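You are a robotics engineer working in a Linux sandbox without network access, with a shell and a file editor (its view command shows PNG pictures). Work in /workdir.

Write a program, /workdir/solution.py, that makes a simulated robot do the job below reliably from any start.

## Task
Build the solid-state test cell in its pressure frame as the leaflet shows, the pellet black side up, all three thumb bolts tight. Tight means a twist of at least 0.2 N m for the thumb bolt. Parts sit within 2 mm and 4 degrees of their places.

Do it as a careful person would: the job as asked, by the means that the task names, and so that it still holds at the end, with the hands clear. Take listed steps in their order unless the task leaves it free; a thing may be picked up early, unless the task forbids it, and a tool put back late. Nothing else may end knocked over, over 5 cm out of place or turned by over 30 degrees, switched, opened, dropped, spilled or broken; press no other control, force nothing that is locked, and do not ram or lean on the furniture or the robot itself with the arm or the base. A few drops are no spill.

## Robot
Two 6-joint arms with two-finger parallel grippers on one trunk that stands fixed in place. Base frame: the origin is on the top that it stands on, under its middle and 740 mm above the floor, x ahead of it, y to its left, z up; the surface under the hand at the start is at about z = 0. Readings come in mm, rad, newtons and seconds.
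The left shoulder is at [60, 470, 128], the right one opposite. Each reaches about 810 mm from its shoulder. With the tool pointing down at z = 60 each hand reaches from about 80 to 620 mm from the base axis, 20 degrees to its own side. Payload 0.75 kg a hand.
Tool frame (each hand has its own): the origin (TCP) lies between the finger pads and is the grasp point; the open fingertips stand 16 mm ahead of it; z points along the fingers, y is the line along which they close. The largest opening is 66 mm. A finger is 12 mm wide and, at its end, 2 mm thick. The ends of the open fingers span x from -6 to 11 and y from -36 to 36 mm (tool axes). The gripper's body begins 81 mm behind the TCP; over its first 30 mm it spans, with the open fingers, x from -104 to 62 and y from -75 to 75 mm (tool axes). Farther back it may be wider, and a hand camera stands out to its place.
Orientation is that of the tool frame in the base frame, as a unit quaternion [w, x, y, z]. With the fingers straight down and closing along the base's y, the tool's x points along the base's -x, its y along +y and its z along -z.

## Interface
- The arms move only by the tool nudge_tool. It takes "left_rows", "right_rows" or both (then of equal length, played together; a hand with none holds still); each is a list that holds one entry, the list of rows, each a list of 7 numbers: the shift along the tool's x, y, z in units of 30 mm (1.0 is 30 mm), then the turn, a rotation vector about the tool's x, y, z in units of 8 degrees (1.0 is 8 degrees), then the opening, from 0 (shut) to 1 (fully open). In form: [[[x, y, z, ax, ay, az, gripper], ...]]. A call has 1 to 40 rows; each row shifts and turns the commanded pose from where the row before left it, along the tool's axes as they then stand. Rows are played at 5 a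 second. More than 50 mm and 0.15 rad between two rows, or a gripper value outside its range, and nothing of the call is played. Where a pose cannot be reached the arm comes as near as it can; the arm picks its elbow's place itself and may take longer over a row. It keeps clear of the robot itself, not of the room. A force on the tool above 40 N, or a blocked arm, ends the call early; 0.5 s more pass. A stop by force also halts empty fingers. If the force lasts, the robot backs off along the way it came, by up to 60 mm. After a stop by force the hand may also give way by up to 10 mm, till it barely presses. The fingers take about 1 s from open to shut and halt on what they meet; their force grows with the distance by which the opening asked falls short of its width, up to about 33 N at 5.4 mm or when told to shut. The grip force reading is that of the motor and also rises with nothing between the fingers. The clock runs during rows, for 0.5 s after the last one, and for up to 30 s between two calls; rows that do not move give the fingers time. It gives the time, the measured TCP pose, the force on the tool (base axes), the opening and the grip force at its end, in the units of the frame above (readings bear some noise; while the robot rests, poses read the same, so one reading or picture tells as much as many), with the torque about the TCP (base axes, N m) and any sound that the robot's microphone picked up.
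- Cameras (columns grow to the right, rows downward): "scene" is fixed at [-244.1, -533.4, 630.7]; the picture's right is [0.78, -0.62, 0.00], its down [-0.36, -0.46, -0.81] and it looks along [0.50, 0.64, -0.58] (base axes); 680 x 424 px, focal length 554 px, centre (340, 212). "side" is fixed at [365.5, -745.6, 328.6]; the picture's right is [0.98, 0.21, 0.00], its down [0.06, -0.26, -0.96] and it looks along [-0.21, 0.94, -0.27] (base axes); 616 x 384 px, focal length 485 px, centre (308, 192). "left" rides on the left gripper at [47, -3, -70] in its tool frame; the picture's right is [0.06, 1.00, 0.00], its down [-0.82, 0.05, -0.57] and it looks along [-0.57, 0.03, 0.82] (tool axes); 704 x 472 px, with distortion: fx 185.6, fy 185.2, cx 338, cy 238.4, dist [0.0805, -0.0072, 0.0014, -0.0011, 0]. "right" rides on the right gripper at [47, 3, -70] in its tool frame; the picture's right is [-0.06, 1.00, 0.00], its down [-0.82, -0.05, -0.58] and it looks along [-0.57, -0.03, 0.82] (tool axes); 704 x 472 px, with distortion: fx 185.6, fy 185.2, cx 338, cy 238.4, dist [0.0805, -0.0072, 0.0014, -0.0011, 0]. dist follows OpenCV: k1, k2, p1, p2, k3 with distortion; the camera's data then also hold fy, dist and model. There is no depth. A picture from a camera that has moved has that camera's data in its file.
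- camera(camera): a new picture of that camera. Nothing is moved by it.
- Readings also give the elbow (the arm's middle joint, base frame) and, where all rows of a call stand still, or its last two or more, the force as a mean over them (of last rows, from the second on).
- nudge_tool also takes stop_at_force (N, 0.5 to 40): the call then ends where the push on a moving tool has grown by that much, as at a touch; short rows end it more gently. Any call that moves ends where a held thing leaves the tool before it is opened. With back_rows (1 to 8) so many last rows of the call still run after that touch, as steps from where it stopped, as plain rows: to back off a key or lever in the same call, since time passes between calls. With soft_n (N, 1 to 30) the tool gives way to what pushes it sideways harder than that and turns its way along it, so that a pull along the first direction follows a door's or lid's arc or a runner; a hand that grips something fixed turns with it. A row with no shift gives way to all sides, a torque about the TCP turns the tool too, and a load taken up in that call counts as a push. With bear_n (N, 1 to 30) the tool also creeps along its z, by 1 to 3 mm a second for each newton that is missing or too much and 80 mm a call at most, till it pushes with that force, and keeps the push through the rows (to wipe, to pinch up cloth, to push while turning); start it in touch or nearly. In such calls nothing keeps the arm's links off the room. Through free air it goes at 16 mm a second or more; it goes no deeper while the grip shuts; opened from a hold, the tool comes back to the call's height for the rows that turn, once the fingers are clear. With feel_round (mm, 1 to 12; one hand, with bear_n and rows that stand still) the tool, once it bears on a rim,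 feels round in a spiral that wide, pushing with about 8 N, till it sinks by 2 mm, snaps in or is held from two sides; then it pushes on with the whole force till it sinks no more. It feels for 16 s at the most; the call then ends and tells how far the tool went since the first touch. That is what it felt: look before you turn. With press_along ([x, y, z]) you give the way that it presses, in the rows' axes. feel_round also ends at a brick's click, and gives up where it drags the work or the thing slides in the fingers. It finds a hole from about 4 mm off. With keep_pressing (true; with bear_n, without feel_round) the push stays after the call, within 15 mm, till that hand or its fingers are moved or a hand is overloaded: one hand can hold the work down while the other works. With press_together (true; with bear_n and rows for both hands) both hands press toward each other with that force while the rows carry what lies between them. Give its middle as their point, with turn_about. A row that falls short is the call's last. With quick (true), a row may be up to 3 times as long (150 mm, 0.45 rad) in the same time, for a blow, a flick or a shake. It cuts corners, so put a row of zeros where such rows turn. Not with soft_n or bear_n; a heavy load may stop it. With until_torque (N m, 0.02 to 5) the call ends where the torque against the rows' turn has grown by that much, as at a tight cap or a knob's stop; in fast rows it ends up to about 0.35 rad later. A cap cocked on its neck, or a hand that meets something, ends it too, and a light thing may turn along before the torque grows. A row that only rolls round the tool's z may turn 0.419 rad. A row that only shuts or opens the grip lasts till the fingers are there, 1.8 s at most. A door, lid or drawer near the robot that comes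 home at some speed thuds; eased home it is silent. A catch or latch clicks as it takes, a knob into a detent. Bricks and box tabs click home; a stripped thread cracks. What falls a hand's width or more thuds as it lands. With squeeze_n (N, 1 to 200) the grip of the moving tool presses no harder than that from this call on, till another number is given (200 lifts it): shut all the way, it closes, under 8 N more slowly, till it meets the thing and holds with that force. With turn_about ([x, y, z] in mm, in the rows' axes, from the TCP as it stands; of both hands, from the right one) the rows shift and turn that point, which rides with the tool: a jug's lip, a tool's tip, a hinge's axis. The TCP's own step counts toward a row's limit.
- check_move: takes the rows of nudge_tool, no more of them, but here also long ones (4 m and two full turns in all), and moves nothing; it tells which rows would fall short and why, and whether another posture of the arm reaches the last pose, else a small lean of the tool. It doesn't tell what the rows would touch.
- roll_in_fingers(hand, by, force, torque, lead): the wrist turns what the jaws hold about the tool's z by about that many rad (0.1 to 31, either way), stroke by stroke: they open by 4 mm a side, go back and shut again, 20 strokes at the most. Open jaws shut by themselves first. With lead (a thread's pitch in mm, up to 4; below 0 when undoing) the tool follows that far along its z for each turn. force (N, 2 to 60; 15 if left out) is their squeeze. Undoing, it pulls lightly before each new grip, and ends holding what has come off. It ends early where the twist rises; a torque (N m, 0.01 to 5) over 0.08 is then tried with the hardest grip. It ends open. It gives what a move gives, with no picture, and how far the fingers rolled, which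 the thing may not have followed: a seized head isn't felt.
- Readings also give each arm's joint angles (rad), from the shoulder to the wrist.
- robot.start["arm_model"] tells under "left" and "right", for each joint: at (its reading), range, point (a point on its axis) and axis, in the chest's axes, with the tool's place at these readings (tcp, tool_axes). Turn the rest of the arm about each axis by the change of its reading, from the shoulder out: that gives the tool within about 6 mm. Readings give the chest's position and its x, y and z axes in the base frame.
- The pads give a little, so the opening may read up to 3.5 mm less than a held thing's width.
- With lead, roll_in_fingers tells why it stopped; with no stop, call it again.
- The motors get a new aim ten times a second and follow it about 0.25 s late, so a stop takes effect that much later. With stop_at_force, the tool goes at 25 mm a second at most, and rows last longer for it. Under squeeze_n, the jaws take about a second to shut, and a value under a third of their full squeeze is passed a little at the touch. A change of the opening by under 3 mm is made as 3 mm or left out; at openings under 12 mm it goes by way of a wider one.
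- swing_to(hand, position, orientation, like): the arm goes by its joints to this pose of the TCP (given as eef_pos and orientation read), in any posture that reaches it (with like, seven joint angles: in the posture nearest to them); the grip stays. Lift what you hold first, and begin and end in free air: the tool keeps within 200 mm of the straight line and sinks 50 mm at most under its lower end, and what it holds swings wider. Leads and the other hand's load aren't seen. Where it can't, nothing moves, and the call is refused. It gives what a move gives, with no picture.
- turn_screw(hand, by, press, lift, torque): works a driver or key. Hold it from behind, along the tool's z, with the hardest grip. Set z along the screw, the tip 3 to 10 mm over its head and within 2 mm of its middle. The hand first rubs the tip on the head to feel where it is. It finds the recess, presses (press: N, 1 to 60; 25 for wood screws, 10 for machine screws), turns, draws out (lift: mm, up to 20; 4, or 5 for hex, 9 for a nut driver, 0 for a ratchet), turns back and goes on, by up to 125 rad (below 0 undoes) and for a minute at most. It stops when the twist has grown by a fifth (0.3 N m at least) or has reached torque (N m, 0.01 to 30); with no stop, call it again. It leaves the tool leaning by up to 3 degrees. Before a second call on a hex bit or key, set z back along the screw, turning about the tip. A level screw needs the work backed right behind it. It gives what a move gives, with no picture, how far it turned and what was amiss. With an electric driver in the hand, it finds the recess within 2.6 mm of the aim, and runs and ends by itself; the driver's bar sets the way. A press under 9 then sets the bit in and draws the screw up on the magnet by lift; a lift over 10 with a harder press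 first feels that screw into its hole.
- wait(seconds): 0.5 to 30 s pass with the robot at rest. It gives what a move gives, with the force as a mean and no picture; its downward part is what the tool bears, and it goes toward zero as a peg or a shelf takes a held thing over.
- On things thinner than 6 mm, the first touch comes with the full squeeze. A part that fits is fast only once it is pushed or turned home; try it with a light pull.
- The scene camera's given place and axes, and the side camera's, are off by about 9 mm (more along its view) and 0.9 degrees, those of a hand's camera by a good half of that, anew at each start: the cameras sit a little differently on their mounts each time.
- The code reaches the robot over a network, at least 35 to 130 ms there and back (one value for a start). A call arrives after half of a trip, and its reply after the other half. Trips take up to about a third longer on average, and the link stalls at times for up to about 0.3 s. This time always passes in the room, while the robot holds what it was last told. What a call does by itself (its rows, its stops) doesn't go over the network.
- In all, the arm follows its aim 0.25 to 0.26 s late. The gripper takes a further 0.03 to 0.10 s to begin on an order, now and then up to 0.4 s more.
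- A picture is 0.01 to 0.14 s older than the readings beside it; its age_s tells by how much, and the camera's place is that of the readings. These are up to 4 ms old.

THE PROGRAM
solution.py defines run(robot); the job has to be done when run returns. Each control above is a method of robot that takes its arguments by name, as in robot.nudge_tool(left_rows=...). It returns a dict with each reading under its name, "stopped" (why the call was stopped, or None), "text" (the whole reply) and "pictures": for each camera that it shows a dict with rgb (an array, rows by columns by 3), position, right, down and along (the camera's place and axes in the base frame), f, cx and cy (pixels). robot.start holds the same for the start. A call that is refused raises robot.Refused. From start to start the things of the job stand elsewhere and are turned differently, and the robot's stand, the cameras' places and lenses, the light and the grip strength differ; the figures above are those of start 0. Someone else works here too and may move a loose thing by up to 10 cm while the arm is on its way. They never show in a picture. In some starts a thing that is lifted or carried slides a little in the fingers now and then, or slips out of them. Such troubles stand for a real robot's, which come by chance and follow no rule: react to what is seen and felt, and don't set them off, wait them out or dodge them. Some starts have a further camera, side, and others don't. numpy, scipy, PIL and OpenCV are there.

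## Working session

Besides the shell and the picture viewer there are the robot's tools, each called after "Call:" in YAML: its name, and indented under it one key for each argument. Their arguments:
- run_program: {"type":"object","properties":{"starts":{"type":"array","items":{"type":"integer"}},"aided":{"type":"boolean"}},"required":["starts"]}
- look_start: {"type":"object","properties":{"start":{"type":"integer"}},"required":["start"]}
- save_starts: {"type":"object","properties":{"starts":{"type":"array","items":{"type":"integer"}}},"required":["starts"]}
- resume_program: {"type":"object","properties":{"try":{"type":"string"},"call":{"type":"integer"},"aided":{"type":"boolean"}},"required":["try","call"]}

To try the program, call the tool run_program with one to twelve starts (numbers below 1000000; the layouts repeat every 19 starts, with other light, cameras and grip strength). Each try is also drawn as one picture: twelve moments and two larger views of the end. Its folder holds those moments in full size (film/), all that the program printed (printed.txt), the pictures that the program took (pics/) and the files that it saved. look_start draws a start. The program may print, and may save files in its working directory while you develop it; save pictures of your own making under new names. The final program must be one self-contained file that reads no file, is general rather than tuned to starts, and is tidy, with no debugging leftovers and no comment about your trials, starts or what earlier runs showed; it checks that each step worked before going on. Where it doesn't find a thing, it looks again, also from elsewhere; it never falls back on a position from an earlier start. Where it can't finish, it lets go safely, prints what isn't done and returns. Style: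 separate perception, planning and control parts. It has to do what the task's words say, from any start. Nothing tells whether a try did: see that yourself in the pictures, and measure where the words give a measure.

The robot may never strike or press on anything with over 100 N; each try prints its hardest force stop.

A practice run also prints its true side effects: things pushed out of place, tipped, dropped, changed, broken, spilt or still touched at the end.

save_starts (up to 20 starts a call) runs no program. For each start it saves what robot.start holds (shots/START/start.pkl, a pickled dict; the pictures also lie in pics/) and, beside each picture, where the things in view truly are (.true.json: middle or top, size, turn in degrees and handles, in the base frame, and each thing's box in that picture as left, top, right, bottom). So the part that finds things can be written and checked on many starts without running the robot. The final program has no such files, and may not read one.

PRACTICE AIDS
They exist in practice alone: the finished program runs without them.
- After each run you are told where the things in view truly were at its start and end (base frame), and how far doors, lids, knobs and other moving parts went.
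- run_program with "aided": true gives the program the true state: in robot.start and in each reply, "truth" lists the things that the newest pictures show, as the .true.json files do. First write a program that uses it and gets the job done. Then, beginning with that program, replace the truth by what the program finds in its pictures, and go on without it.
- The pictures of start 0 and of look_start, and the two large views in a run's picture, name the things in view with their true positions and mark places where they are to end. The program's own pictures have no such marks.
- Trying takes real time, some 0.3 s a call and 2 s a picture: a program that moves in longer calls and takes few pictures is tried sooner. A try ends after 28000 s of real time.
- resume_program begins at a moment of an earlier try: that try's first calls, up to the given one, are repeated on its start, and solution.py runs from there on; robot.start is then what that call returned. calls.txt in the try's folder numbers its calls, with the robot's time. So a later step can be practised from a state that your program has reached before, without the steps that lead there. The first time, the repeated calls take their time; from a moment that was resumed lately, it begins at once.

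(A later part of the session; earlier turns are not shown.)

```bash
cd /workdir; cat src/70_planning.py src/75_transfers.py
```

```text
# =====================================================================
# Planning: clearances, grips and routes
# =====================================================================

PINCH = np.array([2.8, 0.0, 12.0])          # the point of the tool that lies on a held part's axis
OPEN = 66.0


class Hull:
    def __init__(self, corners):
        self.corners = np.array(corners, float)
        self.planes = np.unique(ConvexHull(self.corners).equations.round(3), axis=0)

    def distance(self, points):
        return float((points @ self.planes[:, :3].T + self.planes[:, 3]).max(axis=1).min(initial=200.0))


def box(xs, ys, zs):
    return Hull([(x, y, z) for x in xs for y in ys for z in zs])


FINGER = Hull(np.vstack([FINGER_HULL, [[-27.0, 10.0, -48.0], [27.0, 10.0, -48.0]]]))
HAND = [box((-28, 28), (-75, 75), (-100, -72)), box((-32, 32), (-45, 45), (-230, -100)),
        box((-104, 0), (-25, 25), (-150, -81)),
        Hull([(x, y, z) for x, z in ((28, -76), (55, -64), (64, -78), (62, -86), (28, -100)) for y in (-16, 16)])]
HAND_CORNERS = np.vstack([hull.corners for hull in HAND])


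def finger_clearance(tool, opening, cloud):
    local = tool.local(cloud)
    local[:, 1] = np.abs(local[:, 1]) - opening / 2
    return FINGER.distance(local[(np.abs(local) < 110).all(axis=1)])


def arm_clearance(kinematics, tool, cloud):
    """Of the gripper's body and the forearm, from the cloud and from the table."""
    elbow, wrist, _, _ = kinematics.chain(kinematics.inverse(tool))
    share = np.clip((cloud - wrist) @ (elbow - wrist) / kinematics.fore ** 2, 0, 1)
    forearm = np.linalg.norm(cloud - wrist - share[:, None] * (elbow - wrist), axis=1).min() - 45.0
    local = tool.local(cloud)
    local = local[(np.abs(local - [-35, 0, -150]) < [130, 135, 140]).all(axis=1)]
    return min([forearm, tool.apply(HAND_CORNERS)[:, 2].min()] + [hull.distance(local) for hull in HAND])


class Hold:
    """A part in the fingers, with its pose in the tool's frame."""

    def __init__(self, thing, pose, support, taken_at):
        self.thing, self.kind, self.pose = thing, thing.kind, pose
        self.support, self.taken_at = support, taken_at

    def clearance(self, tool, cloud):
        part, shape = tool @ self.pose, self.kind.shape
        local = part.local(cloud)
        beside = np.hypot(local[:, 0], local[:, 1]) - shape.radius
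        return min(part.p[2], np.maximum(beside, np.maximum(-local[:, 2], local[:, 2] - shape.height)).min())


def yaw_and_lean(tool):
    yaw = np.arctan2(-tool.R[0, 1], tool.R[1, 1])
    return yaw, np.arctan2(tool.R[:, 2] @ heading(yaw), -tool.R[2, 2])


def pinching(point, yaw, lean):
    """The tool's pose with its pinch at a point."""
    axes = tool_axes(yaw, lean)
    return Pose(point - axes @ PINCH, axes)


def gripping(kind, place, yaw, lean):
    """The tool's pose when it holds a part that stands at a place.

    A hand that leans far takes it higher up, to keep its camera off the table, and with the very tips."""
    tips = np.clip(56.0 * np.sin(lean) - 94.0 * np.cos(lean) + 6.0, kind.tips, max(kind.tips, kind.shape.height - 3.5))
    short = np.clip(0.8 * (lean / DEG - 60.0), 0.0, 3.0 + 0.12 * kind.width)
    return pinching(place + UP * (tips + 4.0 * np.cos(lean) + 4.5 * abs(np.sin(lean))) - short * heading(yaw), yaw, lean)


def straight(a, b, step=6.0):
    """Poses along the straight way from a to b, without a itself."""
    change = a.change_to(b)
    count = int(max(np.linalg.norm(change[:3]), 200 * np.linalg.norm(change[3:])) / step) + 1
    return [a.varied(change * (i + 1) / count) for i in range(count)]


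class Planner:
    """Plans for one arm. A stance is the wrist's bearing, reach and height, and the tool's twist and lean."""

    def __init__(self, calibration, world):
        self.calibration, self.kinematics, self.world = calibration, calibration.kinematics, world

    def reaches(self, tool, margin=0.0):
        return self.kinematics.allows(self.calibration.angles_for(tool), margin)

    def bearing(self, point):
        return np.arctan2(*(point - self.kinematics.shoulder)[1::-1])

    def stance(self, tool):
        wrist = tool.p - self.kinematics.hand * tool.R[:, 2]
        yaw, lean = yaw_and_lean(tool)
        bearing = self.bearing(wrist)
        return np.array([bearing, apart(wrist, self.kinematics.shoulder), wrist[2], wrap(yaw - bearing), lean])

    def tool_at(self, stance):
        bearing, reach, height, twist, lean = stance
        axes = tool_axes(bearing + twist, lean)
        wrist = at_height(self.kinematics.shoulder + reach * heading(bearing), height)
        return Pose(wrist + self.kinematics.hand * axes[:, 2], axes)

    def clearance(self, tool, opening, cloud, hold=None):
        least = min(finger_clearance(tool, opening, cloud), arm_clearance(self.kinematics, tool, cloud), tool.p[2] - 16)
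        return least if hold is None else min(least, hold.clearance(tool, cloud))

    def raised(self, tool, height):
        """The stance with the TCP at least at this height, drawn in as far as the arm's length demands."""
        stance = self.stance(tool.shifted(UP * max(0.0, height - tool.p[2])))
        rise = stance[2] - self.kinematics.shoulder[2]
        stance[1] = min(stance[1], np.sqrt(max(596.0 ** 2 - rise ** 2, 200.0 ** 2)))
        return stance

    def leg(self, a, b):
        count = int(np.abs((b - a) * [550, 1, 1, 130, 220]).max() / 12) + 1
        return [self.tool_at(a + (b - a) * (i + 1) / count) for i in range(count)]

    def route(self, start, goal, opening, hold=None):
        """Legs (lists of tool poses) from start to goal that keep clear of everything, or None."""
        cloud = self.world.cloud([] if hold is None else [hold.thing])
        ends = [(tool, min(self.clearance(tool, opening, cloud, hold), 18.0) - 1.0) for tool in (start, goal)]

        def clear(tool):
            needed = min([18.0] + [own + 0.15 * max(0.0, apart(tool.p, end.p) - 15) for end, own in ends])
            return self.reaches(tool, -0.02) and self.clearance(tool, opening, cloud, hold) >= needed

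        first, last = self.stance(start), self.stance(goal)
        for ways in chain(self.detours(start, goal), self.side_steps(first, last, clear)):
            stances = [first] + ways + [last]
            legs = [self.leg(a, b) for a, b in zip(stances, stances[1:]) if np.abs(a - b).max() > 1e-3]
            if all(clear(tool) for leg in legs for tool in leg):
                return legs
        return None

    def detours(self, start, goal):
        yield []
        low = max(start.p[2], goal.p[2])
        heights = [low] + [height for height in range(60, 340, 30) if height > low + 10]
        for height in heights:
            yield [self.raised(start, height), self.raised(goal, height)]
        for height in heights[len(heights) // 2:]:
            a, b = self.raised(start, height), self.raised(goal, height)
            for reach in (330.0, 230.0):
                yield [a, np.r_[a[0], reach, height + 200, a[3], 0.0], np.r_[b[0], reach, height + 200, b[3], 0.0], b]

    def side_steps(self, first, last, clear):
        """Ways that leave one stance and enter the other from the side, for where the arm can't rise over things."""
        steps = [np.array([turn, -inward, rise, 0.0, 0.0])
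                 for turn, inward, rise in product((0.0, 0.2, -0.2, 0.45, -0.45), (0.0, 70.0, 160.0), (0.0, 50.0, 110.0, 190.0))]
        outs, ins = ([end + step for step in steps if all(map(clear, self.leg(end, end + step)))] for end in (first, last))

        def length(ways):
            return np.linalg.norm(np.diff([first, *ways, last], axis=0) * [450, 1, 0.5, 0, 0], axis=1).sum()

        for ways in sorted(product(outs, ins), key=length)[:400]:
            if all(map(clear, self.leg(*ways)[::3])):
                yield list(ways)

    def grips(self, kind, place, leans, rise, opening, cloud, yaws=None):
        """Ways (cost, yaw, lean) to hold a part at a place and to come there from rise mm above, the best first."""
        found, facing = [], self.bearing(place)
        near = cloud[np.linalg.norm(cloud[:, :2] - place[:2], axis=1) < 450]
        if yaws is None:        # they include the one that reaches farthest past the end of the shoulder's turn
            yaws = np.sign(self.kinematics.shoulder[1]) * (np.pi / 2 - TURN_INWARD) + np.arange(24) * 15 * DEG
        for lean in leans:
            for yaw in yaws:
                tool = gripping(kind, place, yaw, lean)
                above = tool.shifted(UP * rise)
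                if not (self.reaches(tool, 0.012) and self.reaches(above, 0.012)):
                    continue
                fingers = finger_clearance(tool, opening, near)
                rest = min(arm_clearance(self.kinematics, pose, near) for pose in (tool, above))
                if fingers > 2.0 and rest > 5.0:
                    cost = (3.0 * abs(lean) + 0.15 * abs(wrap(yaw - facing)) + 0.1 * max(0.0, 10 - fingers)
                            + 0.04 * max(0.0, 30 - rest) + self.strain(above) + 1.5 * self.blind(tool, near))
                    found.append((cost, yaw, lean))
        return sorted(found)

    def blind(self, tool, cloud):
        """Something stands between the camera and the fingertips."""
        sight, local = self.calibration.mount.p - PINCH, tool.local(cloud) - PINCH
        share = np.clip(local @ sight / (sight @ sight), 0.2, 1.0)
        return np.linalg.norm(local - share[:, None] * sight, axis=1).min() < 8.0

    def strain(self, tool):
        """Grows near the ends of the arm's reach and turn."""
        a = self.calibration.angles_for(tool)
        to_limit = min(a[0] - self.kinematics.low[0], self.kinematics.high[0] - a[0])
        return 2.0 * max(0.0, 0.75 - a[2]) + 8.0 * max(0.0, 0.04 - to_limit)

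    def viewpoints(self, point, distance, count, opening, hold=None):
        """Tool poses, well apart, from which the camera has a point in its free view."""
        cloud, found = self.world.cloud([] if hold is None else [hold.thing]), []
        sight = self.calibration.mount.p + distance * np.array([-0.12, 0.0, 1.0])
        for lean in np.array([0, 20, 35, 50]) * DEG:
            for twist in np.array([0, 75, -75, 35, -35, 110, -110, 150, -150]) * DEG:
                axes = tool_axes(self.bearing(point) + twist, lean)
                tool = Pose(point - axes @ sight, axes)
                if (len(found) < count and all(abs(wrap(twist - other)) > 60 * DEG for other, _ in found)
                        and self.reaches(tool, 0.03) and self.clearance(tool, opening, cloud, hold) > 25):
                    found.append((twist, tool))
        return [tool for _, tool in sorted(found, key=lambda view: view[0])]

    def base_views(self):
        """Tool poses round the base, in postures that differ enough to tell the joints' errors apart."""
        base, cloud, views = self.world.base.p, self.world.cloud(), []
        for twist, lean, height in ((70, 0, 130), (120, 15, 90), (40, -20, 110), (-20, 30, 70), (-40, 0, 100),
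                                    (-70, 0, 60), (-120, 15, 150)):
            yaw, lean = self.bearing(base) + twist * DEG, lean * DEG
            stance = self.stance(pinching(base + UP * height + heading(yaw) * (20 - height * np.tan(lean)), yaw, lean))
            stance[0] = np.clip(stance[0], self.kinematics.low[0] + 0.06, self.kinematics.high[0] - 0.06)
            low = self.tool_at(stance)
            tools = (self.tool_at(self.raised(low, low.p[2] + up) * [1, 0.98, 1, 1, 1]) for up in range(0, 150, 20))
            views += list(islice((t for t in tools if self.reaches(t, 0.03) and self.clearance(t, OPEN, cloud) > 30), 1))
        return views

    def overview(self, round_):
        """Tool poses high over this arm's half of the table; each round has other ones."""
        side, shift = np.sign(self.kinematics.shoulder[1]), np.array([-30.0, 30.0, 10.0, 25.0, 0.0]) * [0, 1, -0.7][round_]
        views = np.array([(280, 130, 235, -10, 35), (300, 170, 220, 0, 0), (190, 160, 220, -10, 0),
                          (110, 190, 220, -135, 20), (140, 270, 220, -170, 0), (110, 330, 220, -185, 28),
                          (210, 420, 220, 10, 0), (340, 420, 220, 0, 12), (340, 290, 240, 0, 30)]) + shift
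        tools = [Pose([x, side * y, z], tool_axes(side * yaw * DEG, lean * DEG)) for x, y, z, yaw, lean in views]
        return [tool for tool in tools if self.reaches(tool, 0.02)]

    @property
    def parking(self):
        return self.tool_at(np.array([0.2 * np.sign(self.kinematics.shoulder[1]), 230.0, 470.0, 0.0, 0.0]))


@dataclass
class Transfer:
    """One arm takes a part with one yaw and sets it down at a place with another, at the same lean."""

    cost: float
    arm: object
    thing: Thing
    lean: float
    take_yaw: float
    put_yaw: float
    place: Pose


LEANS = np.array([0, 4, -4, 8, -8, 12, -12, 16, -16, 20, -20, 25, 30, 35, 40, 45, 50, 54, 58, 61, 63, 65, 66, 67, 68, 69, 70]) * DEG
HOVER = 18.0


def fitting_leans(kind):
    """The leans with which the fingers can put a part into the frame."""
    most = {PELLET: 12, RING: 16, PLATE: 25, SLEEVE: 50, BOLT: 50}.get(kind.shape, 25)
    return LEANS[np.abs(LEANS) < (most + 0.5) * DEG]


def spread(kind):
    """The opening with which the fingers go round a part."""
    return min(kind.width + 16.0, OPEN)


def lift_off(kind):
    """How far the hand rises to get its fingers off a part, or the part out of its holder."""
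    return max(kind.shape.height - kind.tips + 14.0, 35.0)


def carrying(tool, hold, place):
    """The pose nearest to the tool's own with which the held part stands upright at a place."""
    part = tool @ hold.pose
    axes = rotation(np.cross(part.R[:, 2], UP)) @ tool.R
    if hold.kind is Kinds.plate and place.p[2] > BASE_TOP:
        axes = rot_z(wrap(place.yaw - part.yaw, 120 * DEG)) @ axes
    return Pose(place.p - axes @ hold.pose.p, axes)


def has_way(transfer, over):
    """The arm can carry the part from above where it stands to this point."""
    thing, kind = transfer.thing, transfer.thing.kind
    grip = gripping(kind, thing.pose.p, transfer.take_yaw, transfer.lean)
    return transfer.arm.planner.route(grip.shifted(UP * lift_off(kind)), gripping(kind, over, transfer.put_yaw, transfer.lean),
                                      kind.width, Hold(thing, grip.inverse() @ thing.pose, 1.0, grip)) is not None


def plan_transfer(arms, world, thing, place, leans):
    """The best way to carry a part to a place in the frame or on the table, or None."""
    kind, best, in_frame = thing.kind, None, place.p[2] > 1.0
    rise = max(kind.entry - kind.seat + HOVER if in_frame else HOVER, kind.shape.height - kind.tips + 10.0)
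    around_part = world.cloud([thing] + [t for t in world.things if t.fitted and apart(t.pose.p, thing.pose.p) < 5])
    around_place = world.cloud([thing] + [t for t in world.things if t.fitted and apart(t.pose.p, place.p) < 5])
    at, over = at_height(place.p, kind.release * in_frame), at_height(place.p, kind.entry * in_frame + HOVER)
    for lean in leans:
        if best is not None and best.cost < 6.0 * abs(lean):
            break
        for arm in arms:
            takes = sorted((cost + thing.distrust(arm, yaw, lean), yaw, lean) for cost, yaw, _ in
                           arm.planner.grips(kind, thing.pose.p, [lean], lift_off(kind), spread(kind), around_part))
            for take_cost, take_yaw, _ in takes if kind is Kinds.plate else takes[:1]:
                yaws = None
                if kind is Kinds.plate and in_frame:
                    yaws = take_yaw + place.yaw - thing.pose.yaw + np.array([0, 120, 240]) * DEG
                for put_cost, put_yaw, _ in arm.planner.grips(kind, at, [lean], rise, spread(kind), around_place, yaws)[:1]:
                    transfer = Transfer(take_cost + put_cost, arm, thing, lean, take_yaw, put_yaw, place)
                    if (best is None or transfer.cost < best.cost) and has_way(transfer, over):
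                        best = transfer
    return best


def plan_fetch(arms, world, thing, place):
    """A way to carry a part to a free spot on the table from which it can go on to its place, or None."""
    kind, cloud = thing.kind, world.cloud([thing])
    if kind is Kinds.bolt or not any(arm.planner.grips(kind, thing.pose.p, LEANS, 35.0, spread(kind), cloud) for arm in arms):
        return None
    spots = [np.array([x, y, 0.0]) for x in range(130, 425, 25) for y in range(-400, 401, 25)]
    spots = [spot for spot in spots if np.linalg.norm(cloud[:, :2] - spot[:2], axis=1).min() > kind.shape.radius + 35
             and apart(spot, thing.pose.p) > 30]
    for spot in sorted(spots, key=lambda spot: apart(spot, thing.pose.p) + 0.3 * apart(spot, place.p)):
        before, thing.pose = thing.pose, Pose(spot, thing.pose.R)
        onward = plan_transfer(arms, world, thing, place, fitting_leans(kind)[:7])
        thing.pose = before
        fetch = onward and plan_transfer(arms, world, thing, Pose(spot), LEANS)
        if fetch:
            return fetch
    return None


HUB = np.array([0.0, 0.0, 12.0])            # the point of the tool that lies on a turned bolt's axis
BOLT_TIGHT = 9.5                            # height of a tight bolt's tip


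@dataclass
class Strokes:
    """An arm turns a bolt's head from the first yaw down to the last, again and again."""

    arm: object
    bolt: Thing
    lean: float
    first: float
    last: float

    def tool(self, yaw):
        axes = tool_axes(yaw, self.lean)
        height = BOLT_TIGHT + Kinds.bolt.tips + 4.0 * np.cos(self.lean) + 4.5 * np.sin(self.lean)
        return Pose(at_height(self.bolt.pose.p, height) - axes @ HUB, axes)

    def arc(self, start, end):
        return [self.tool(yaw) for yaw in np.linspace(start, end, int(abs(end - start) / 0.125) + 2)[1:]]


def plan_strokes(arms, world, bolt):
    """The widest strokes, with the least lean, that an arm has room for; or None."""
    cloud, twists = world.cloud([bolt]), np.arange(-160, 161, 10) * DEG
    for lean in np.array([0, 8, 15, 20, 25, 30, 35]) * DEG:
        found = []
        for arm in arms:
            planner, probe = arm.planner, Strokes(arm, bolt, lean, 0.0, 0.0)
            yaws = planner.bearing(bolt.pose.p) + twists
            room = [planner.reaches(tool, 0.02) and planner.reaches(tool.shifted(UP * 25), 0.02)
                    and arm_clearance(arm.kinematics, tool, cloud) > 12 and finger_clearance(tool, 38.0, cloud) > 1.5
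                    for tool in map(probe.tool, yaws)]
            for count in range(10, 20 if lean == 0 else 15):
                for i in range(len(yaws) - count + 1):
                    if all(room[i:i + count]):
                        middle = yaws[i:i + count].mean()
                        cost = 10 * planner.strain(probe.tool(middle)) + 0.3 * abs(middle - yaws.mean()) - count
                        found.append((cost, Strokes(arm, bolt, lean, yaws[i + count - 1], yaws[i])))
        if found:
            return min(found, key=lambda option: option[0])[1]
    return None
```

```bash
cd /workdir; cat src/80_control.py src/85_scout.py
```

```text
# =====================================================================
# Control: moving the soft arms
# =====================================================================

class Link:
    """The robot and its latest readings."""

    def __init__(self, robot):
        self.robot, self.readings = robot, robot.start

    def call(self, name, **arguments):
        try:
            reply = getattr(self.robot, name)(**arguments)
        except self.robot.Refused as refusal:
            raise Trouble("%s was refused: %s" % (name, refusal))
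        if "left_eef_pos" in reply:
            self.readings = reply
        return reply


class Arm:
    """Each joint rests anywhere within a friction band about its aim, so the aim is set off to make up for it."""

    SAG = np.array([0.0, -1.88, -1.8, -9.0, -7.0, 0.0]) * TICK          # per N m of the arm's weight
    BAND = np.array([2.8, 2.2, 4.4, 0.6, 0.2, 2.2]) * TICK
    LEARNING = np.array([0.4, 0.4, 0.4, 0.2, 0.2, 0.3])
    STUCK = np.array([1.5, 0.9, 1.3, 0.0, 0.0, 3.0]) * TICK               # a joint this near is left alone

    def __init__(self, link, side, world):
        self.link, self.side, start = link, side, link.readings
        self.kinematics = Kinematics(start["arm_model"][side], np.array(start["chest position"]))
        mount = self.kinematics.forward(self.angles).inverse() @ camera_pose(start["pictures"][side])
        self.calibration = Calibration(self.kinematics, mount)
        self.planner = Planner(self.calibration, world)
        world.add_arm(self.kinematics.shoulder)
        self.aimed, self.bias = self.angles, np.zeros(6)
        self.grip, self.hold, self.slipped = OPEN, None, False

    def reading(self, name):
        return self.link.readings[self.side + "_" + name]

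    @property
    def angles(self):
        """The joint readings, refined by the finer reading of the TCP."""
        a = np.array(self.reading("joint angles"))[JOINTS] * self.kinematics.signs
        tcp = self.kinematics.forward(a).p
        slopes = self.kinematics.jacobian(a, tcp)[:3]
        return a + slopes.T @ np.linalg.solve(slopes @ slopes.T + 400.0 ** 2 * np.eye(3), self.reading("eef_pos") - tcp)

    @property
    def tool(self):
        return self.calibration.tool(self.angles)

    @property
    def opening(self):
        return self.reading("opening")

    def look(self):
        data = self.link.call("camera", camera=self.side)["pictures"][self.side]
        picture = Picture(data, self.angles, self.tool, self.calibration.mount, self.opening)
        picture.mask_fingers()
        return picture

    def aim(self, goal, way):
        """The aim that brings the joints to goal when they come the given way (-1 to 1 each)."""
        weight = self.kinematics.weight_torque(goal)
        band = self.BAND + [0.0, 0.8 * TICK * abs(weight[1]), 0.0, 0.0, 0.0, 0.0]
        aim = goal + self.SAG * weight + band * way + self.bias
        aim[0] = np.clip(aim[0], self.kinematics.low[0], self.kinematics.high[0])
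        return aim

    def joints_for(self, tool):
        goal = self.calibration.angles_for(tool)
        if goal is None:
            raise Trouble("a pose is out of the %s arm's reach" % self.side)
        return goal

    def swing(self, aim):
        pose = self.kinematics.forward(aim)
        try:
            reply = self.link.call("swing_to", hand=self.side, position=pose.p.tolist(),
                                   orientation=np.roll(Rotation.from_matrix(pose.R).as_quat(), 1).tolist(),
                                   like=np.insert(aim * self.kinematics.signs, 2, 0.0).tolist())
        except Trouble:
            return self.play(np.linspace(self.aimed, aim, int(np.abs(aim - self.aimed).max() / 0.05) + 2)[1:])
        self.aimed = aim
        self.check(reply)

    def play(self, aims, **options):
        for first in range(0, len(aims), 40):
            rows, pose = [], self.kinematics.forward(self.aimed)
            for aim in aims[first:first + 40]:
                step = pose.inverse() @ self.kinematics.forward(aim)
                rows.append(np.r_[step.p / 30, rotation_vector(step.R) / (8 * DEG), self.grip / OPEN].tolist())
                pose, self.aimed = pose @ step, aim
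            self.check(self.link.call("nudge_tool", **{self.side + "_rows": [rows]}, **options))

    def check(self, reply):
        if reply["stopped"] or "out of reach" in reply["text"]:
            self.aimed = self.aim(self.angles, 0.0)
            self.slipped |= "left the tool" in (reply["stopped"] or "")
            raise Trouble("the %s arm was stopped: %s" % (self.side, reply["stopped"] or "out of reach"))

    def paced(self, path, speed):
        """Joint angles for each row along a path of joint angles, starting and ending gently."""
        poses = [self.kinematics.forward(a) for a in path]
        changes = np.array([a.change_to(b) for a, b in zip(poses, poses[1:])])
        lengths = np.max([np.linalg.norm(changes[:, :3], axis=1), 250 * np.linalg.norm(changes[:, 3:], axis=1),
                          250 * np.abs(np.diff(path, axis=0)).max(axis=1)], axis=0)
        marks = np.r_[0.0, np.cumsum(lengths + 1e-6)]
        steps = np.ones(1) * speed / 5 * 0.35
        while steps.sum() < marks[-1]:
            count = np.arange(len(steps) + 1)
            steps = speed / 5 * np.minimum(0.35 * (1 + np.minimum(count, count[::-1])), 1.0)
        places = np.cumsum(steps) / steps.sum() * marks[-1]
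        return np.array([np.interp(places, marks, joint) for joint in np.transpose(path)]).T

    def follow(self, legs, speed):
        """Along legs of tool poses, at speed mm a second."""
        goals = [self.angles]
        for leg in legs:
            goals += list(self.paced([goals[-1]] + [self.joints_for(tool) for tool in leg], speed))
        aims = [self.aim(goal, np.clip((goal - before) / TICK, -1, 1)) for before, goal in zip(goals, goals[1:])]
        self.play(aims)
        self.swing(aims[-1])

    def travel(self, goal):
        legs = self.planner.route(self.tool, goal, self.opening, self.hold)
        if legs is None:
            raise Trouble("no clear way for the %s arm" % self.side)
        if legs:
            self.follow(legs, 150.0 if self.hold is None else 120.0)

    def glide(self, goal, speed=50.0):
        self.follow([straight(self.tool, goal)], speed)

    def rise(self, height):
        """Straight up, as far as the arm reaches."""
        way = list(takewhile(lambda tool: self.planner.reaches(tool, -0.05), straight(self.tool, self.tool.shifted(UP * height), 3.0)))
        if way and height > 0.5:
            self.follow([way], 50.0)

    def relax(self):
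        """Stops pressing on whatever the hand touches."""
        self.swing(self.aim(self.angles, 0.0))

    def step(self, tool, point=PINCH, press=0.0, learn=True):
        """One short move that brings a point of the tool to where that pose has it, pressing down with press N.

        The wrist, which has little friction, makes up for the joints that are left alone."""
        goal, now = self.joints_for(tool), self.angles
        slopes = self.kinematics.jacobian(goal, tool.apply(point))[:3]
        way = np.sign(goal - now) * (np.abs(goal - now) > self.STUCK)
        left = (goal - now) * (way == 0)
        goal -= left
        wrist = slopes[:, 3:5]
        goal[3:5] += np.linalg.solve(wrist.T @ wrist + 40.0 ** 2 * np.eye(2), wrist.T @ (slopes @ left))
        torque = -1e-3 * press * slopes[2]
        if press:
            way[1:3] = np.sign(torque[1:3])
        self.swing(self.aim(goal, way) - self.SAG * torque)
        if learn:
            change = self.LEARNING * np.abs(way) * np.clip(goal - self.angles, -4 * TICK, 4 * TICK)
            self.bias = np.clip(self.bias + change, -6 * TICK, 6 * TICK)

    def miss(self, tool, point):
        return self.tool.apply(point) - tool.apply(point)

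    def settle(self, tool, tolerance, point=PINCH, tries=7, height_tolerance=1.3):
        """Corrects until the given point of the tool is where that pose has it."""
        for _ in range(tries):
            miss = self.miss(tool, point)
            if np.hypot(miss[0], miss[1]) < tolerance and abs(miss[2]) < height_tolerance:
                return
            if np.linalg.norm(miss) > 12.0 or self.reading("force")[2] > 12.0:
                raise Trouble("the %s hand is held back by something" % self.side)
            self.step(tool, point)

    def lower(self, tool, point, stride=1.3):
        """Down to a pose in short steps, or until something bears the hand. Returns the height that is left."""
        pressing, free = 0.0, [0.5]
        while True:
            height, force = self.miss(tool, point)[2], self.reading("force")[2]
            if height < 0.4 or pressing > 10.0 or (pressing >= 3.0 and force - np.median(free) > 3.5):
                return height
            drop = min(stride, height) if not pressing else 0.3
            self.step(tool.shifted(UP * (height - drop)), point, pressing, learn=False)
            sunk = height - self.miss(tool, point)[2]
            if sunk < 0.45:
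                pressing += 1.5
            else:
                pressing = max(0.0, pressing - 1.5 * sunk)
                free.append(self.reading("force")[2])

    def feel_floor(self, tool, point=PINCH):
        """Down till the hand is borne, as expected at this pose. Returns how much higher it was."""
        self.glide(tool.shifted(UP * 5.0))
        return self.lower(tool.shifted(-UP * 6.0), point) - 6.0

    def set_fingers(self, opening):
        self.grip = float(np.clip(opening, 0.0, OPEN))
        self.play([self.aimed] * 2, squeeze_n=200.0)

    def shut_fingers(self, squeeze, opening=0.0):
        self.grip, self.slipped = opening, False
        self.play([self.aimed] * 6, squeeze_n=squeeze)

    @property
    def gripped(self):
        """The fingers stand as wide as the held part."""
        return self.hold is not None and not self.slipped and -4.0 < self.opening - self.hold.kind.width < 1.5

    def turn(self, way, torque):
        """Along tool poses about an upright axis. True if a twist of this many N m ended it."""
        goals = [self.joints_for(tool) for tool in way]
        aims = [self.aim(goal, np.clip((goal - before) / TICK, -1, 1)) for before, goal in zip([self.angles] + goals, goals)]
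        try:
            self.play(aims, until_torque=torque)
        except Trouble:
            if "torque" not in (self.link.readings["stopped"] or ""):
                raise
            return True
        if abs(wrap(yaw_and_lean(self.tool)[0] - yaw_and_lean(way[-1])[0])) < 0.15:
            return False
        self.relax()
        return True


# =====================================================================
# Control: looking for things
# =====================================================================

SURE = 0.5          # a search has found its thing from this support on


def make_room(arms, working=None):
    """Parks every arm but the working one."""
    for arm in arms:
        if arm is not working and np.linalg.norm(arm.tool.p - arm.planner.parking.p) > 60:
            arm.travel(arm.planner.parking)


class Scout:
    """Moves the hand cameras about, and keeps the world and the arms' calibrations up to date."""

    def __init__(self, arms, world):
        self.arms, self.world, self.taken = arms, world, []

    def visit(self, arm, tools):
        make_room(self.arms, arm)
        if arm.hold is None and arm.grip < OPEN:
            arm.set_fingers(OPEN)
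        pictures = []
        for tool in tools:
            if arm.planner.route(arm.tool, tool, arm.opening, arm.hold) is not None:
                arm.travel(tool)
                pictures.append(arm.look())
        return pictures

    def survey(self):
        """Finds everything on the table, and the arms' errors."""
        for arm in self.arms:
            self.see_fingers(arm)
        for round_ in range(3):
            for arm in self.arms:
                self.taken += [(arm.calibration, picture) for picture in self.visit(arm, arm.planner.overview(round_))]
            self.take_stock()
            if len(self.world.things) == len(LEAFLET_STEPS) and LEAFLET in self.world.fixtures:
                break
        if self.world.base is None or RACK not in self.world.fixtures:
            raise Trouble("the frame's base or the rack can't be found")
        for arm in reversed(self.arms):
            self.taken += [(arm.calibration, picture) for picture in self.visit(arm, arm.planner.base_views())]
        self.calibrate(8.0, 3.0)
        for thing in self.world.things:
            self.confirm(self.pictures, thing)
        self.taken = []

    @property
    def pictures(self):
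        return [picture for _, picture in self.taken]

    def see_fingers(self, arm):
        for opening in (40.0, OPEN):
            arm.set_fingers(opening)
            picture = arm.look()
            fit = find_fingertips(picture)
            if fit.support > 0.6:
                arm.calibration.note_fingers(picture, fit)
        calibrate([arm.calibration], Pose(CENTRE))

    def calibrate(self, *searches):
        """Sights the base anew in all pictures, ever more narrowly, and fits the arms' errors to that."""
        for reach in searches:
            for arm in self.arms:
                arm.calibration.base_sightings = []
            blockers = self.world.blockers(self.world.base.p, [BASE])
            for calibration, picture in self.taken:
                fit = fit_pose(picture, BASE, self.world.base, [0.6 * reach] * 3 + [0.015 + 0.0015 * reach] * 3, reach, blockers)
                if fit.support > 0.7 and fit.support * fit.points > 60:
                    calibration.note_base(picture, fit)
            self.solve()

    def solve(self):
        self.world.move_base(calibrate([arm.calibration for arm in self.arms], self.world.base))
        for calibration, picture in self.taken:
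            picture.tool, picture.mount = calibration.tool(picture.angles), calibration.mount
            picture.mask_fingers()

    def take_stock(self):
        world, pictures = self.world, self.pictures
        if world.base is None:
            for picture, fit in spot_base(pictures):
                self.taken[pictures.index(picture)][0].note_base(picture, fit)
                world.move_base(fit.pose)
            if world.base is None:
                return
            self.solve()
        self.calibrate(35.0, 15.0, 5.0)
        world.move_base(orient(pictures, world.base, 90 * DEG, [(SOCKET, place) for place in BOLT_PLACES]))
        for holder, contents in CONTENTS.items():
            fit = Fit(None) if holder in world.fixtures else search(pictures, holder, TABLE, world.solids())
            if fit.support > SURE:
                pose = orient(pictures, fit.pose, 180 * DEG, [(kind.shape, place) for kind, place in contents])
                world.fixtures[holder] = pose
                world.things += [Thing(kind, pose @ Pose(place), holder) for kind, place in contents]
        fit = search_leaflet(pictures, world.solids([LEAFLET]))
        if fit.support > SURE:
            world.fixtures[LEAFLET] = fit.pose
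        for kind in LOOSE:
            if not any(thing.kind is kind for thing in world.things):
                fit = search(pictures, kind.shape, TABLE, world.solids())
                if fit.support > SURE:
                    world.things.append(Thing(kind, fit.pose))

    def confirm(self, pictures, thing):
        fit = recognise(pictures, thing.kind.shape, thing.pose, self.world.solids([thing]))
        if fit.support > SURE:
            thing.pose = fit.pose
        return fit.support > SURE

    def look_round(self, point, distance, count):
        """Pictures of the place round a point, by the arm that has the better views."""
        arms = [arm for arm in self.arms if arm.hold is not None] or self.arms
        views = [(arm, arm.planner.viewpoints(point, distance, count, OPEN, arm.hold)) for arm in arms]
        arm, tools = max(views, key=lambda view: len(view[1]) - apart(view[0].tool.p, point) / 1000)
        return self.visit(arm, tools)

    def search_rounds(self, point):
        """Ever more pictures and wider regions round a point."""
        pictures = self.look_round(at_height(point, 20.0), 230.0, 3)
        yield pictures, around(point, 150.0)
        for round_ in range(2):
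            for arm in self.arms:
                pictures = pictures + self.visit(arm, arm.planner.overview(round_))
            yield pictures, TABLE

    def find_base(self):
        world = self.world
        for pictures, region in self.search_rounds(world.base.p):
            fit = search(pictures, BASE, region, world.solids([BASE] + [thing for thing in world.things if thing.fitted]))
            if fit.support > SURE:
                world.move_base(Pose(fit.pose.p, rot_z(world.base.yaw + wrap(fit.pose.yaw - world.base.yaw, 90 * DEG))))
                return
        raise Trouble("the base can't be found again")

    def find(self, thing):
        """Looks for a part that was moved or has fallen."""
        for pictures, region in self.search_rounds(thing.pose.p):
            if thing.holder is not None:
                self.follow_holder(pictures, thing.holder, region)
            if self.confirm(pictures, thing) or self.find_upright(pictures, thing, region):
                return
        raise Trouble("the %s can't be found standing upright" % thing.kind.name)

    def follow_holder(self, pictures, holder, region):
        world, before = self.world, self.world.fixtures[holder]
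        fit = search(pictures, holder, region, world.solids([holder] + [t for t in world.things if t.holder is holder]))
        if fit.support > SURE and apart(fit.pose.p, before.p) > 5.0:
            world.move_holder(holder, Pose(fit.pose.p, rot_z(before.yaw + wrap(fit.pose.yaw - before.yaw, 180 * DEG))))

    def find_upright(self, pictures, thing, region):
        solids = self.world.solids([thing])
        floors = {0.0} | {float(round(pose.p[2] + shape.height)) for shape, pose in solids if isinstance(shape, Slab)
                          or apart(pose.p, self.world.base.p) < 5}
        fit = best_of(search(pictures, thing.kind.shape, region, solids, floor) for floor in floors)
        if fit.support > SURE:
            thing.pose, thing.holder = fit.pose, None
        return fit.support > SURE
```

```bash
cd /workdir; cat src/90_job.py
```

```text
# =====================================================================
# Control: handling the parts
# =====================================================================

SEEKING = [(0, 0), (0, 0), (1, 0), (-1, 0), (0, 1), (0, -1), (0, 0), (1.2, 1.2), (-1.2, -1.2), (1.2, -1.2), (-1.2, 1.2)]


class Fitter:
    """Takes parts and puts them down, watching each move with the hand's camera."""

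    def __init__(self, scout):
        self.scout, self.arms, self.world = scout, scout.arms, scout.world

    def sight(self, arm, thing, place, reach, height_doubt):
        """Measures a part that is expected at a place. The height found holds the arm's own error there."""
        picture = arm.look()
        fit = see_loose(picture, thing, place, self.world, reach, height_doubt)
        if fit.points < 10 and reach < 5:
            return Fit(place)
        if fit.support < 0.4 or (reach > 5 and fit.support < 0.7 and LOOKS[thing.kind.shape].likeness([picture], fit.pose) < 0.15):
            raise Missing(thing)
        thing.pose = Pose(at_height(fit.pose.p, thing.pose.p[2]), fit.pose.R)
        return fit

    def take(self, transfer):
        arm, thing, kind = transfer.arm, transfer.thing, transfer.thing.kind
        place, doubt = thing.pose, 0.3 if kind.thin else 0.7 + 1.5 * transfer.lean ** 2

        def grip(height=0.0):
            return gripping(kind, place.p + UP * height, transfer.take_yaw, transfer.lean)

        thing.grips_tried.append((arm, transfer.take_yaw, transfer.lean))
        self.scout.visit(arm, [])
        arm.travel(grip(lift_off(kind)))
        place = self.sight(arm, thing, place, 15.0 if thing.holder is None else 8.0, doubt).pose
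        arm.set_fingers(spread(kind))
        arm.follow([straight(arm.tool, grip(lift_off(kind))), straight(grip(lift_off(kind)), grip(5.0 if kind.thin else 2.0))], 50.0)
        if kind.thin:
            floor = floor_under(place.p, self.world.solids([thing]))
            error = arm.feel_floor(grip(floor - place.p[2] - kind.tips))
            place = Pose(at_height(place.p, max(thing.pose.p[2], floor + 0.4 - kind.tips) + error))
            arm.glide(grip(0.5))
        arm.settle(grip(0.5), 1.0, tries=4)
        place = self.sight(arm, thing, place, 3.0, doubt).pose
        arm.settle(grip(), 0.7, tries=10 if kind.thin else 7, height_tolerance=0.5 if kind.thin else 1.3)
        arm.shut_fingers(kind.squeeze, kind.shut)
        fit = self.sight(arm, thing, place, 3.0, min(doubt, 0.7))
        arm.hold = Hold(thing, arm.tool.inverse() @ fit.pose, fit.support, arm.tool)
        if not arm.gripped:
            arm.hold = None
            raise Missing(thing)
        arm.rise(lift_off(kind))

    def watch_hold(self, arm):
        """A picture, in which the held part is measured anew."""
        picture = arm.look()
        fit = see_held(picture, arm.hold, self.world)
        arm.slipped |= arm.hold.kind.shut > 0 and fit.points > 30 and fit.support < 0.25
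        if not arm.gripped:
            raise Trouble("the %s has left the fingers" % arm.hold.kind.name)
        if fit.support > 0.45:
            arm.hold.pose = picture.tool.inverse() @ fit.pose
        return picture

    def watch_from_above(self, arm, over):
        """Measures the part that is held over a place. A bolt is moved aside for that: its tip doesn't show over a hole."""
        hold, pictures = arm.hold, []
        if hold.kind is not Kinds.bolt:
            return self.watch_hold(arm)
        arm.rise(over.p[2] - (arm.tool @ hold.pose).p[2])
        tool = carrying(arm.tool, hold, over)
        for side in (13.0, -13.0):
            arm.glide(tool.shifted(side * tool.R[:, 1]))
            pictures.append(self.watch_hold(arm))
        hold.pose = see_bolt_tip(pictures, hold.pose)
        arm.glide(carrying(arm.tool, hold, over))
        return pictures[-1]

    def watch_frame(self, picture, hold=None):
        """The base as this picture has it."""
        base = see_base(picture, self.world, hold)
        if base is not None:
            self.world.move_base(base)
        return base or self.world.base

    def watch_mates(self, picture, base, kind, hold=None):
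        """Measures the fitted parts that centre a kind of part anew. False if they don't show."""
        mates = self.world.fitted(*kind.mates)
        if not mates:
            return True
        expected = Pose(mates[0].fitted.p * [0.6, 0.6, 1.0], mates[0].fitted.R)
        fit = see_fitted(picture, mates, base @ expected, self.world, hold, 0.7)
        if fit.support < 0.5 or fit.points < 25:
            return False
        for mate in mates:
            mate.fitted = settled(base.inverse() @ fit.pose, mate.kind.seat)
        return True

    def centred(self, kind, spot):
        """A spot in the frame, moved along with the parts that centre this kind of part."""
        mates = self.world.fitted(*kind.mates)
        return mates[0].fitted.apply(spot) if mates else spot

    def aim_point(self, picture, hold, spot):
        """Where in this picture the held part has to enter the frame."""
        base = self.watch_frame(picture, hold)
        self.watch_mates(picture, base, hold.kind, hold)
        return base @ Pose(at_height(self.centred(hold.kind, spot), hold.kind.entry))

    def insert(self, transfer, spot):
        arm, thing, kind = transfer.arm, transfer.thing, transfer.thing.kind
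        over = self.world.base @ Pose(at_height(spot, kind.entry + HOVER))
        arm.travel(gripping(kind, over.p, transfer.put_yaw, transfer.lean))
        thing.bound_for = spot
        entry = self.seek(arm, over, kind.entry - kind.release, lambda picture: self.aim_point(picture, arm.hold, spot))
        self.let_go(arm)
        if not self.check_seat(thing, [arm.look()], self.world.base.local(entry.p)):
            raise Missing(thing)

    def seek(self, arm, over, depth, find_entry):
        """Lowers the held part into its place, trying a little to each side where it stands on a rim."""
        hold, kind = arm.hold, arm.hold.kind
        picture = self.watch_from_above(arm, over)
        entry = find_entry(picture)
        for count, offset in enumerate(SEEKING):
            if kind is Kinds.bolt and count % 3 == 1:
                entry = find_entry(self.watch_from_above(arm, over))
            aside = rot_z(yaw_and_lean(arm.tool)[0]) @ np.r_[offset, 0.0] * kind.play
            self.feed(arm, carrying(arm.tool, hold, entry.shifted(aside)), depth)
            picture = self.watch_hold(arm)
            entry, part = find_entry(picture), picture.tool @ hold.pose
            is_in = depth + part.p[2] - entry.p[2] < min(3.0, 0.55 * depth)
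            if kind is Kinds.upper_ring:        # the fingertips may meet the rim before it has sunk
                is_in = apart(part.p, entry.p) < (1.2 if is_in else 0.6)
            if is_in and (kind is not Kinds.pellet or self.drop_in(arm)):
                return entry
        raise Trouble("the %s won't go in" % kind.name)

    def feed(self, arm, tool, depth):
        """From just above a pose down by depth, or until the held part meets something."""
        point = arm.hold.pose.p
        arm.rise(-arm.miss(tool, point)[2] + 2.0)
        arm.glide(tool.shifted(UP * 3.0), 30.0)
        arm.settle(tool.shifted(UP * 2.5), 0.5 * arm.hold.kind.play, point)
        if depth > 14.0:
            mouth = 8.0 if depth < 40.0 else 18.0
            if arm.lower(tool.shifted(-UP * mouth), point) > 2.0:
                return
            if depth > 40.0:
                arm.glide(tool.shifted(-UP * (depth - 10.0)), 30.0)
            if arm.lower(tool.shifted(-UP * (depth - 4.0)), point, 2.5) > 2.0:
                return
        arm.lower(tool.shifted(-UP * (depth + 2.5 * (arm.hold.kind is not Kinds.pellet))), point)

    def drop_in(self, arm):
        """Lets the pellet fall down the bore, and feels for it. The fingertips have no more room there."""
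        arm.relax()
        arm.set_fingers(arm.opening + 3.4)
        arm.shut_fingers(arm.hold.kind.squeeze)
        return not arm.gripped

    def let_go(self, arm):
        thing, kind = arm.hold.thing, arm.hold.kind
        thing.pose, thing.holder, thing.grips_tried = settled(arm.tool @ arm.hold.pose), None, []
        if arm.gripped:
            arm.relax()
            arm.set_fingers(kind.width + 10.0)
        arm.hold = None
        arm.rise(lift_off(kind))
        arm.set_fingers(OPEN)

    def check_seat(self, thing, pictures, place):
        """True if the part sits at its place in the frame; looks from elsewhere too, if these pictures leave a doubt."""
        thing.fitted = Pose(at_height(place, thing.kind.seat))
        self.world.move_base(self.world.base)
        if not any(self.seated(picture, thing) for picture in pictures):
            seen = [self.seated(picture, thing) for picture in self.scout.look_round(thing.pose.p, 170.0, 3)]
            if sum(seen) <= len(seen) / 2:
                thing.fitted = None
        return thing.fitted is not None

    def seated(self, picture, thing):
        base = self.watch_frame(picture)
        mates_show = self.watch_mates(picture, base, thing.kind)
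        if thing.kind is Kinds.pellet:
            return mates_show
        fit = see_fitted(picture, [thing], base @ thing.fitted, self.world, None, 2.0)
        found = base.inverse() @ fit.pose
        if fit.support < 0.45 or apart(found.p, self.centred(thing.kind, thing.bound_for)) > 2.2 or found.tilt > 4 * DEG:
            return False
        thing.fitted = settled(found, thing.kind.seat)
        return True

    def set_down(self, arm, place, yaw, lean, depth=0.0):
        """Puts the held part down outside the frame, where it sinks by depth into a holder."""
        hold, entry = arm.hold, place.shifted(UP * depth)
        arm.travel(gripping(hold.kind, entry.p + UP * HOVER, yaw, lean))
        if depth:
            self.seek(arm, entry.shifted(UP * HOVER), depth, lambda picture: entry)
        else:
            self.watch_hold(arm)
            arm.feel_floor(carrying(arm.tool, hold, entry), hold.pose.p)
        self.let_go(arm)
        hold.thing.pose = settled(hold.thing.pose, place.p[2])

    def put_back(self, arm):
        hold, thing, holder, tried = arm.hold, arm.hold.thing, arm.hold.thing.holder, arm.hold.thing.grips_tried
        over_frame = BASE.distance(self.world.base.local((arm.tool @ hold.pose).p)[None, :2])[0] < 0
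        arm.rise(max(thing.kind.entry + HOVER - (arm.tool @ hold.pose).p[2], 5.0) if over_frame else 15.0)
        place = settled(hold.taken_at @ hold.pose, thing.pose.p[2]) if thing.kind is Kinds.bolt else thing.pose
        self.set_down(arm, place, *yaw_and_lean(hold.taken_at), RACK.height - place.p[2] if holder is RACK else 0.0)
        thing.holder, thing.bound_for, thing.grips_tried = holder, None, tried


class Turner:
    """Runs a bolt down stroke by stroke, then tightens it."""

    SNUG, TIGHT, PLENTY = 0.12, 0.31, 0.38      # N m; the reading holds some friction beside the bolt's 0.2

    def __init__(self, fitter, strokes):
        self.fitter, self.world = fitter, fitter.world
        self.strokes, self.arm, self.bolt = strokes, strokes.arm, strokes.bolt

    def tighten(self):
        arm, strokes = self.arm, self.strokes
        self.fitter.scout.visit(arm, [])
        arm.travel(strokes.tool(strokes.first).shifted(UP * 25))
        self.watch()
        arm.set_fingers(38.0)
        arm.glide(strokes.tool(strokes.first).shifted(UP * 1.5))
        for count in range(int(60.0 / (strokes.first - strokes.last))):
            self.take_hold(10.0, watch=count % 4 == 0)
            snug = arm.turn(strokes.arc(strokes.first, strokes.last), self.SNUG)
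            self.go_back()
            if snug and self.torque_up():
                break
        else:
            raise Trouble("a thumb bolt turns but doesn't get tight")
        arm.set_fingers(44.0)
        arm.rise(25.0)
        arm.set_fingers(OPEN)
        if self.watch() > BOLT_TIGHT + 2.5:
            raise Trouble("a thumb bolt is tight before it is down")

    def watch(self):
        """Measures the bolt's head anew; returns the height of its tip."""
        picture = self.arm.look()
        base = self.fitter.watch_frame(picture)
        fit = fit_pose(picture, BOLT, self.bolt.pose, [1.0, 1.0, 2.5, 0.002, 0.002, 0.001], 4.0,
                       self.world.blockers(self.bolt.pose.p, [self.bolt]))
        if fit.support > 0.5:
            self.bolt.pose = fit.pose
            self.bolt.fitted = Pose(at_height(self.bolt.fitted.p, base.local(fit.pose.p)[2]))
        return self.bolt.fitted.p[2]

    def take_hold(self, squeeze, watch):
        arm, strokes = self.arm, self.strokes
        if watch:
            self.watch()
        arm.settle(strokes.tool(strokes.first), 0.8, HUB, 4)
        arm.shut_fingers(squeeze)
        if not -4.0 < arm.opening - Kinds.bolt.width < 1.5:
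            raise Trouble("the fingers have missed a thumb bolt's head")

    def go_back(self):
        arm, strokes = self.arm, self.strokes
        arm.set_fingers(36.0)
        if strokes.lean:
            yaw = strokes.first + wrap(yaw_and_lean(arm.tool)[0] - strokes.first)
            arm.follow([strokes.arc(yaw, strokes.first)], 170.0)
        else:
            arm.step(strokes.tool(strokes.first), HUB, learn=False)

    def torque_up(self):
        """Turns on in short steps with a hard grip. True once the twist is high enough."""
        arm, strokes, yaw, twist = self.arm, self.strokes, self.strokes.first, 0.0
        self.take_hold(200.0, watch=True)
        while twist < self.PLENTY and yaw > strokes.first - 0.5:
            yaw -= 0.03
            arm.step(strokes.tool(yaw), HUB, 4.0, learn=False)
            twist = max(twist, arm.reading("moment")[2])
        arm.relax()
        if twist < self.TIGHT:
            self.go_back()
        return twist >= self.TIGHT


# =====================================================================
# The job
# =====================================================================

class Job:
    TRIES = 9

    def __init__(self, robot):
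        self.world, link = World(), Link(robot)
        self.arms = [Arm(link, side, self.world) for side in ("left", "right")]
        self.scout = Scout(self.arms, self.world)
        self.fitter = Fitter(self.scout)
        self.to_fit, self.to_tighten = list(LEAFLET_STEPS), len(BOLT_PLACES)

    def build(self):
        self.scout.survey()
        self.put_far_places_first()
        while self.to_fit:
            self.persist(self.fit, *self.to_fit[0])
            print("fitted:", self.to_fit.pop(0)[0].name)
        for bolt in self.world.fitted(BOLT):
            self.persist(self.tighten, bolt)
            self.to_tighten -= 1
            print("tight: thumb bolt")
        make_room(self.arms)

    def put_far_places_first(self):
        """The places farthest from the rack get the first choice of sleeves and bolts."""
        rack, kinds = self.world.base.local(self.world.fixtures[RACK].p), [kind for kind, _ in self.to_fit]
        self.to_fit.sort(key=lambda step: (kinds.index(step[0]), -apart(step[1], rack)))

    def persist(self, step, *arguments):
        """Repeats a step, setting things right in between, until it tells that it is done."""
        trouble = None
        for _ in range(self.TRIES):
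            try:
                if trouble is not None:
                    trouble, last = None, trouble
                    self.recover(last)
                if step(*arguments):
                    return
            except Trouble as new:
                trouble = new
                print("trouble:", trouble)
        raise trouble or Trouble("a step doesn't come to an end")

    def fit(self, kind, spot):
        """Fits a part, or first brings it to where it is easier to take. True once it is fitted."""
        world, place = self.world, self.world.base @ Pose(at_height(spot, kind.seat))
        if any(thing.kind is kind and apart(thing.fitted.p, spot) < 10 for thing in world.fitted(kind.shape)):
            return True
        things = [thing for thing in world.things if thing.kind is kind and thing.fitted is None]
        if not things:
            raise Trouble("no %s was found" % kind.name)
        plans = [plan_transfer(self.arms, world, thing, place, fitting_leans(kind)) for thing in things]
        transfer = min(filter(None, plans), key=lambda plan: plan.cost, default=None)
        if transfer is None:
            fetch = plan_fetch(self.arms, world, things[0], place)
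            if fetch is not None:
                self.fitter.take(fetch)
                self.fitter.set_down(fetch.arm, fetch.place, fetch.put_yaw, fetch.lean)
                return False
            transfer = plan_transfer(self.arms, world, things[0], place, LEANS[LEANS < 46 * DEG])
        if transfer is None:
            raise Trouble("no arm can bring the %s to its place" % kind.name)
        self.fitter.take(transfer)
        self.fitter.insert(transfer, spot)
        return True

    def tighten(self, bolt):
        strokes = plan_strokes(self.arms, self.world, bolt)
        if strokes is None:
            raise Trouble("no arm has room to turn a thumb bolt")
        Turner(self.fitter, strokes).tighten()
        return True

    def recover(self, trouble):
        lost = self.free_hands()
        if isinstance(trouble, Missing):
            lost = trouble.what
        if lost is BASE:
            self.scout.find_base()
        elif lost is not None:
            if lost.bound_for is None or isinstance(trouble, Missing) or not self.fitter.check_seat(lost, [], lost.bound_for):
                lost.bound_for = None
                self.scout.find(lost)

    def free_hands(self):
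        """Puts back what the hands hold and lifts them clear. Returns a part that has slipped out, if any."""
        lost = None
        for arm in self.arms:
            arm.relax()
            if arm.gripped:
                self.fitter.put_back(arm)
            elif arm.hold is not None:
                lost = arm.hold.thing
                lost.pose, arm.hold = settled(arm.tool @ arm.hold.pose, lost.pose.p[2]), None
            if arm.tool.p[2] < 190.0:
                arm.set_fingers(min(arm.opening + 10.0, OPEN))
                arm.rise(35.0)
        return lost

    def give_up(self, trouble):
        try:
            self.free_hands()
            make_room(self.arms)
        except Trouble as further:
            print("trouble:", further)
        undone = ["fit the " + kind.name for kind, _ in self.to_fit] + ["tighten a thumb bolt"] * self.to_tighten
        print("Stopped because %s. Not done: %s." % (trouble, ", ".join(undone) or "clear the hands"))


def run(robot):
    job = Job(robot)
    try:
        job.build()
    except Trouble as trouble:
        job.give_up(trouble)
```

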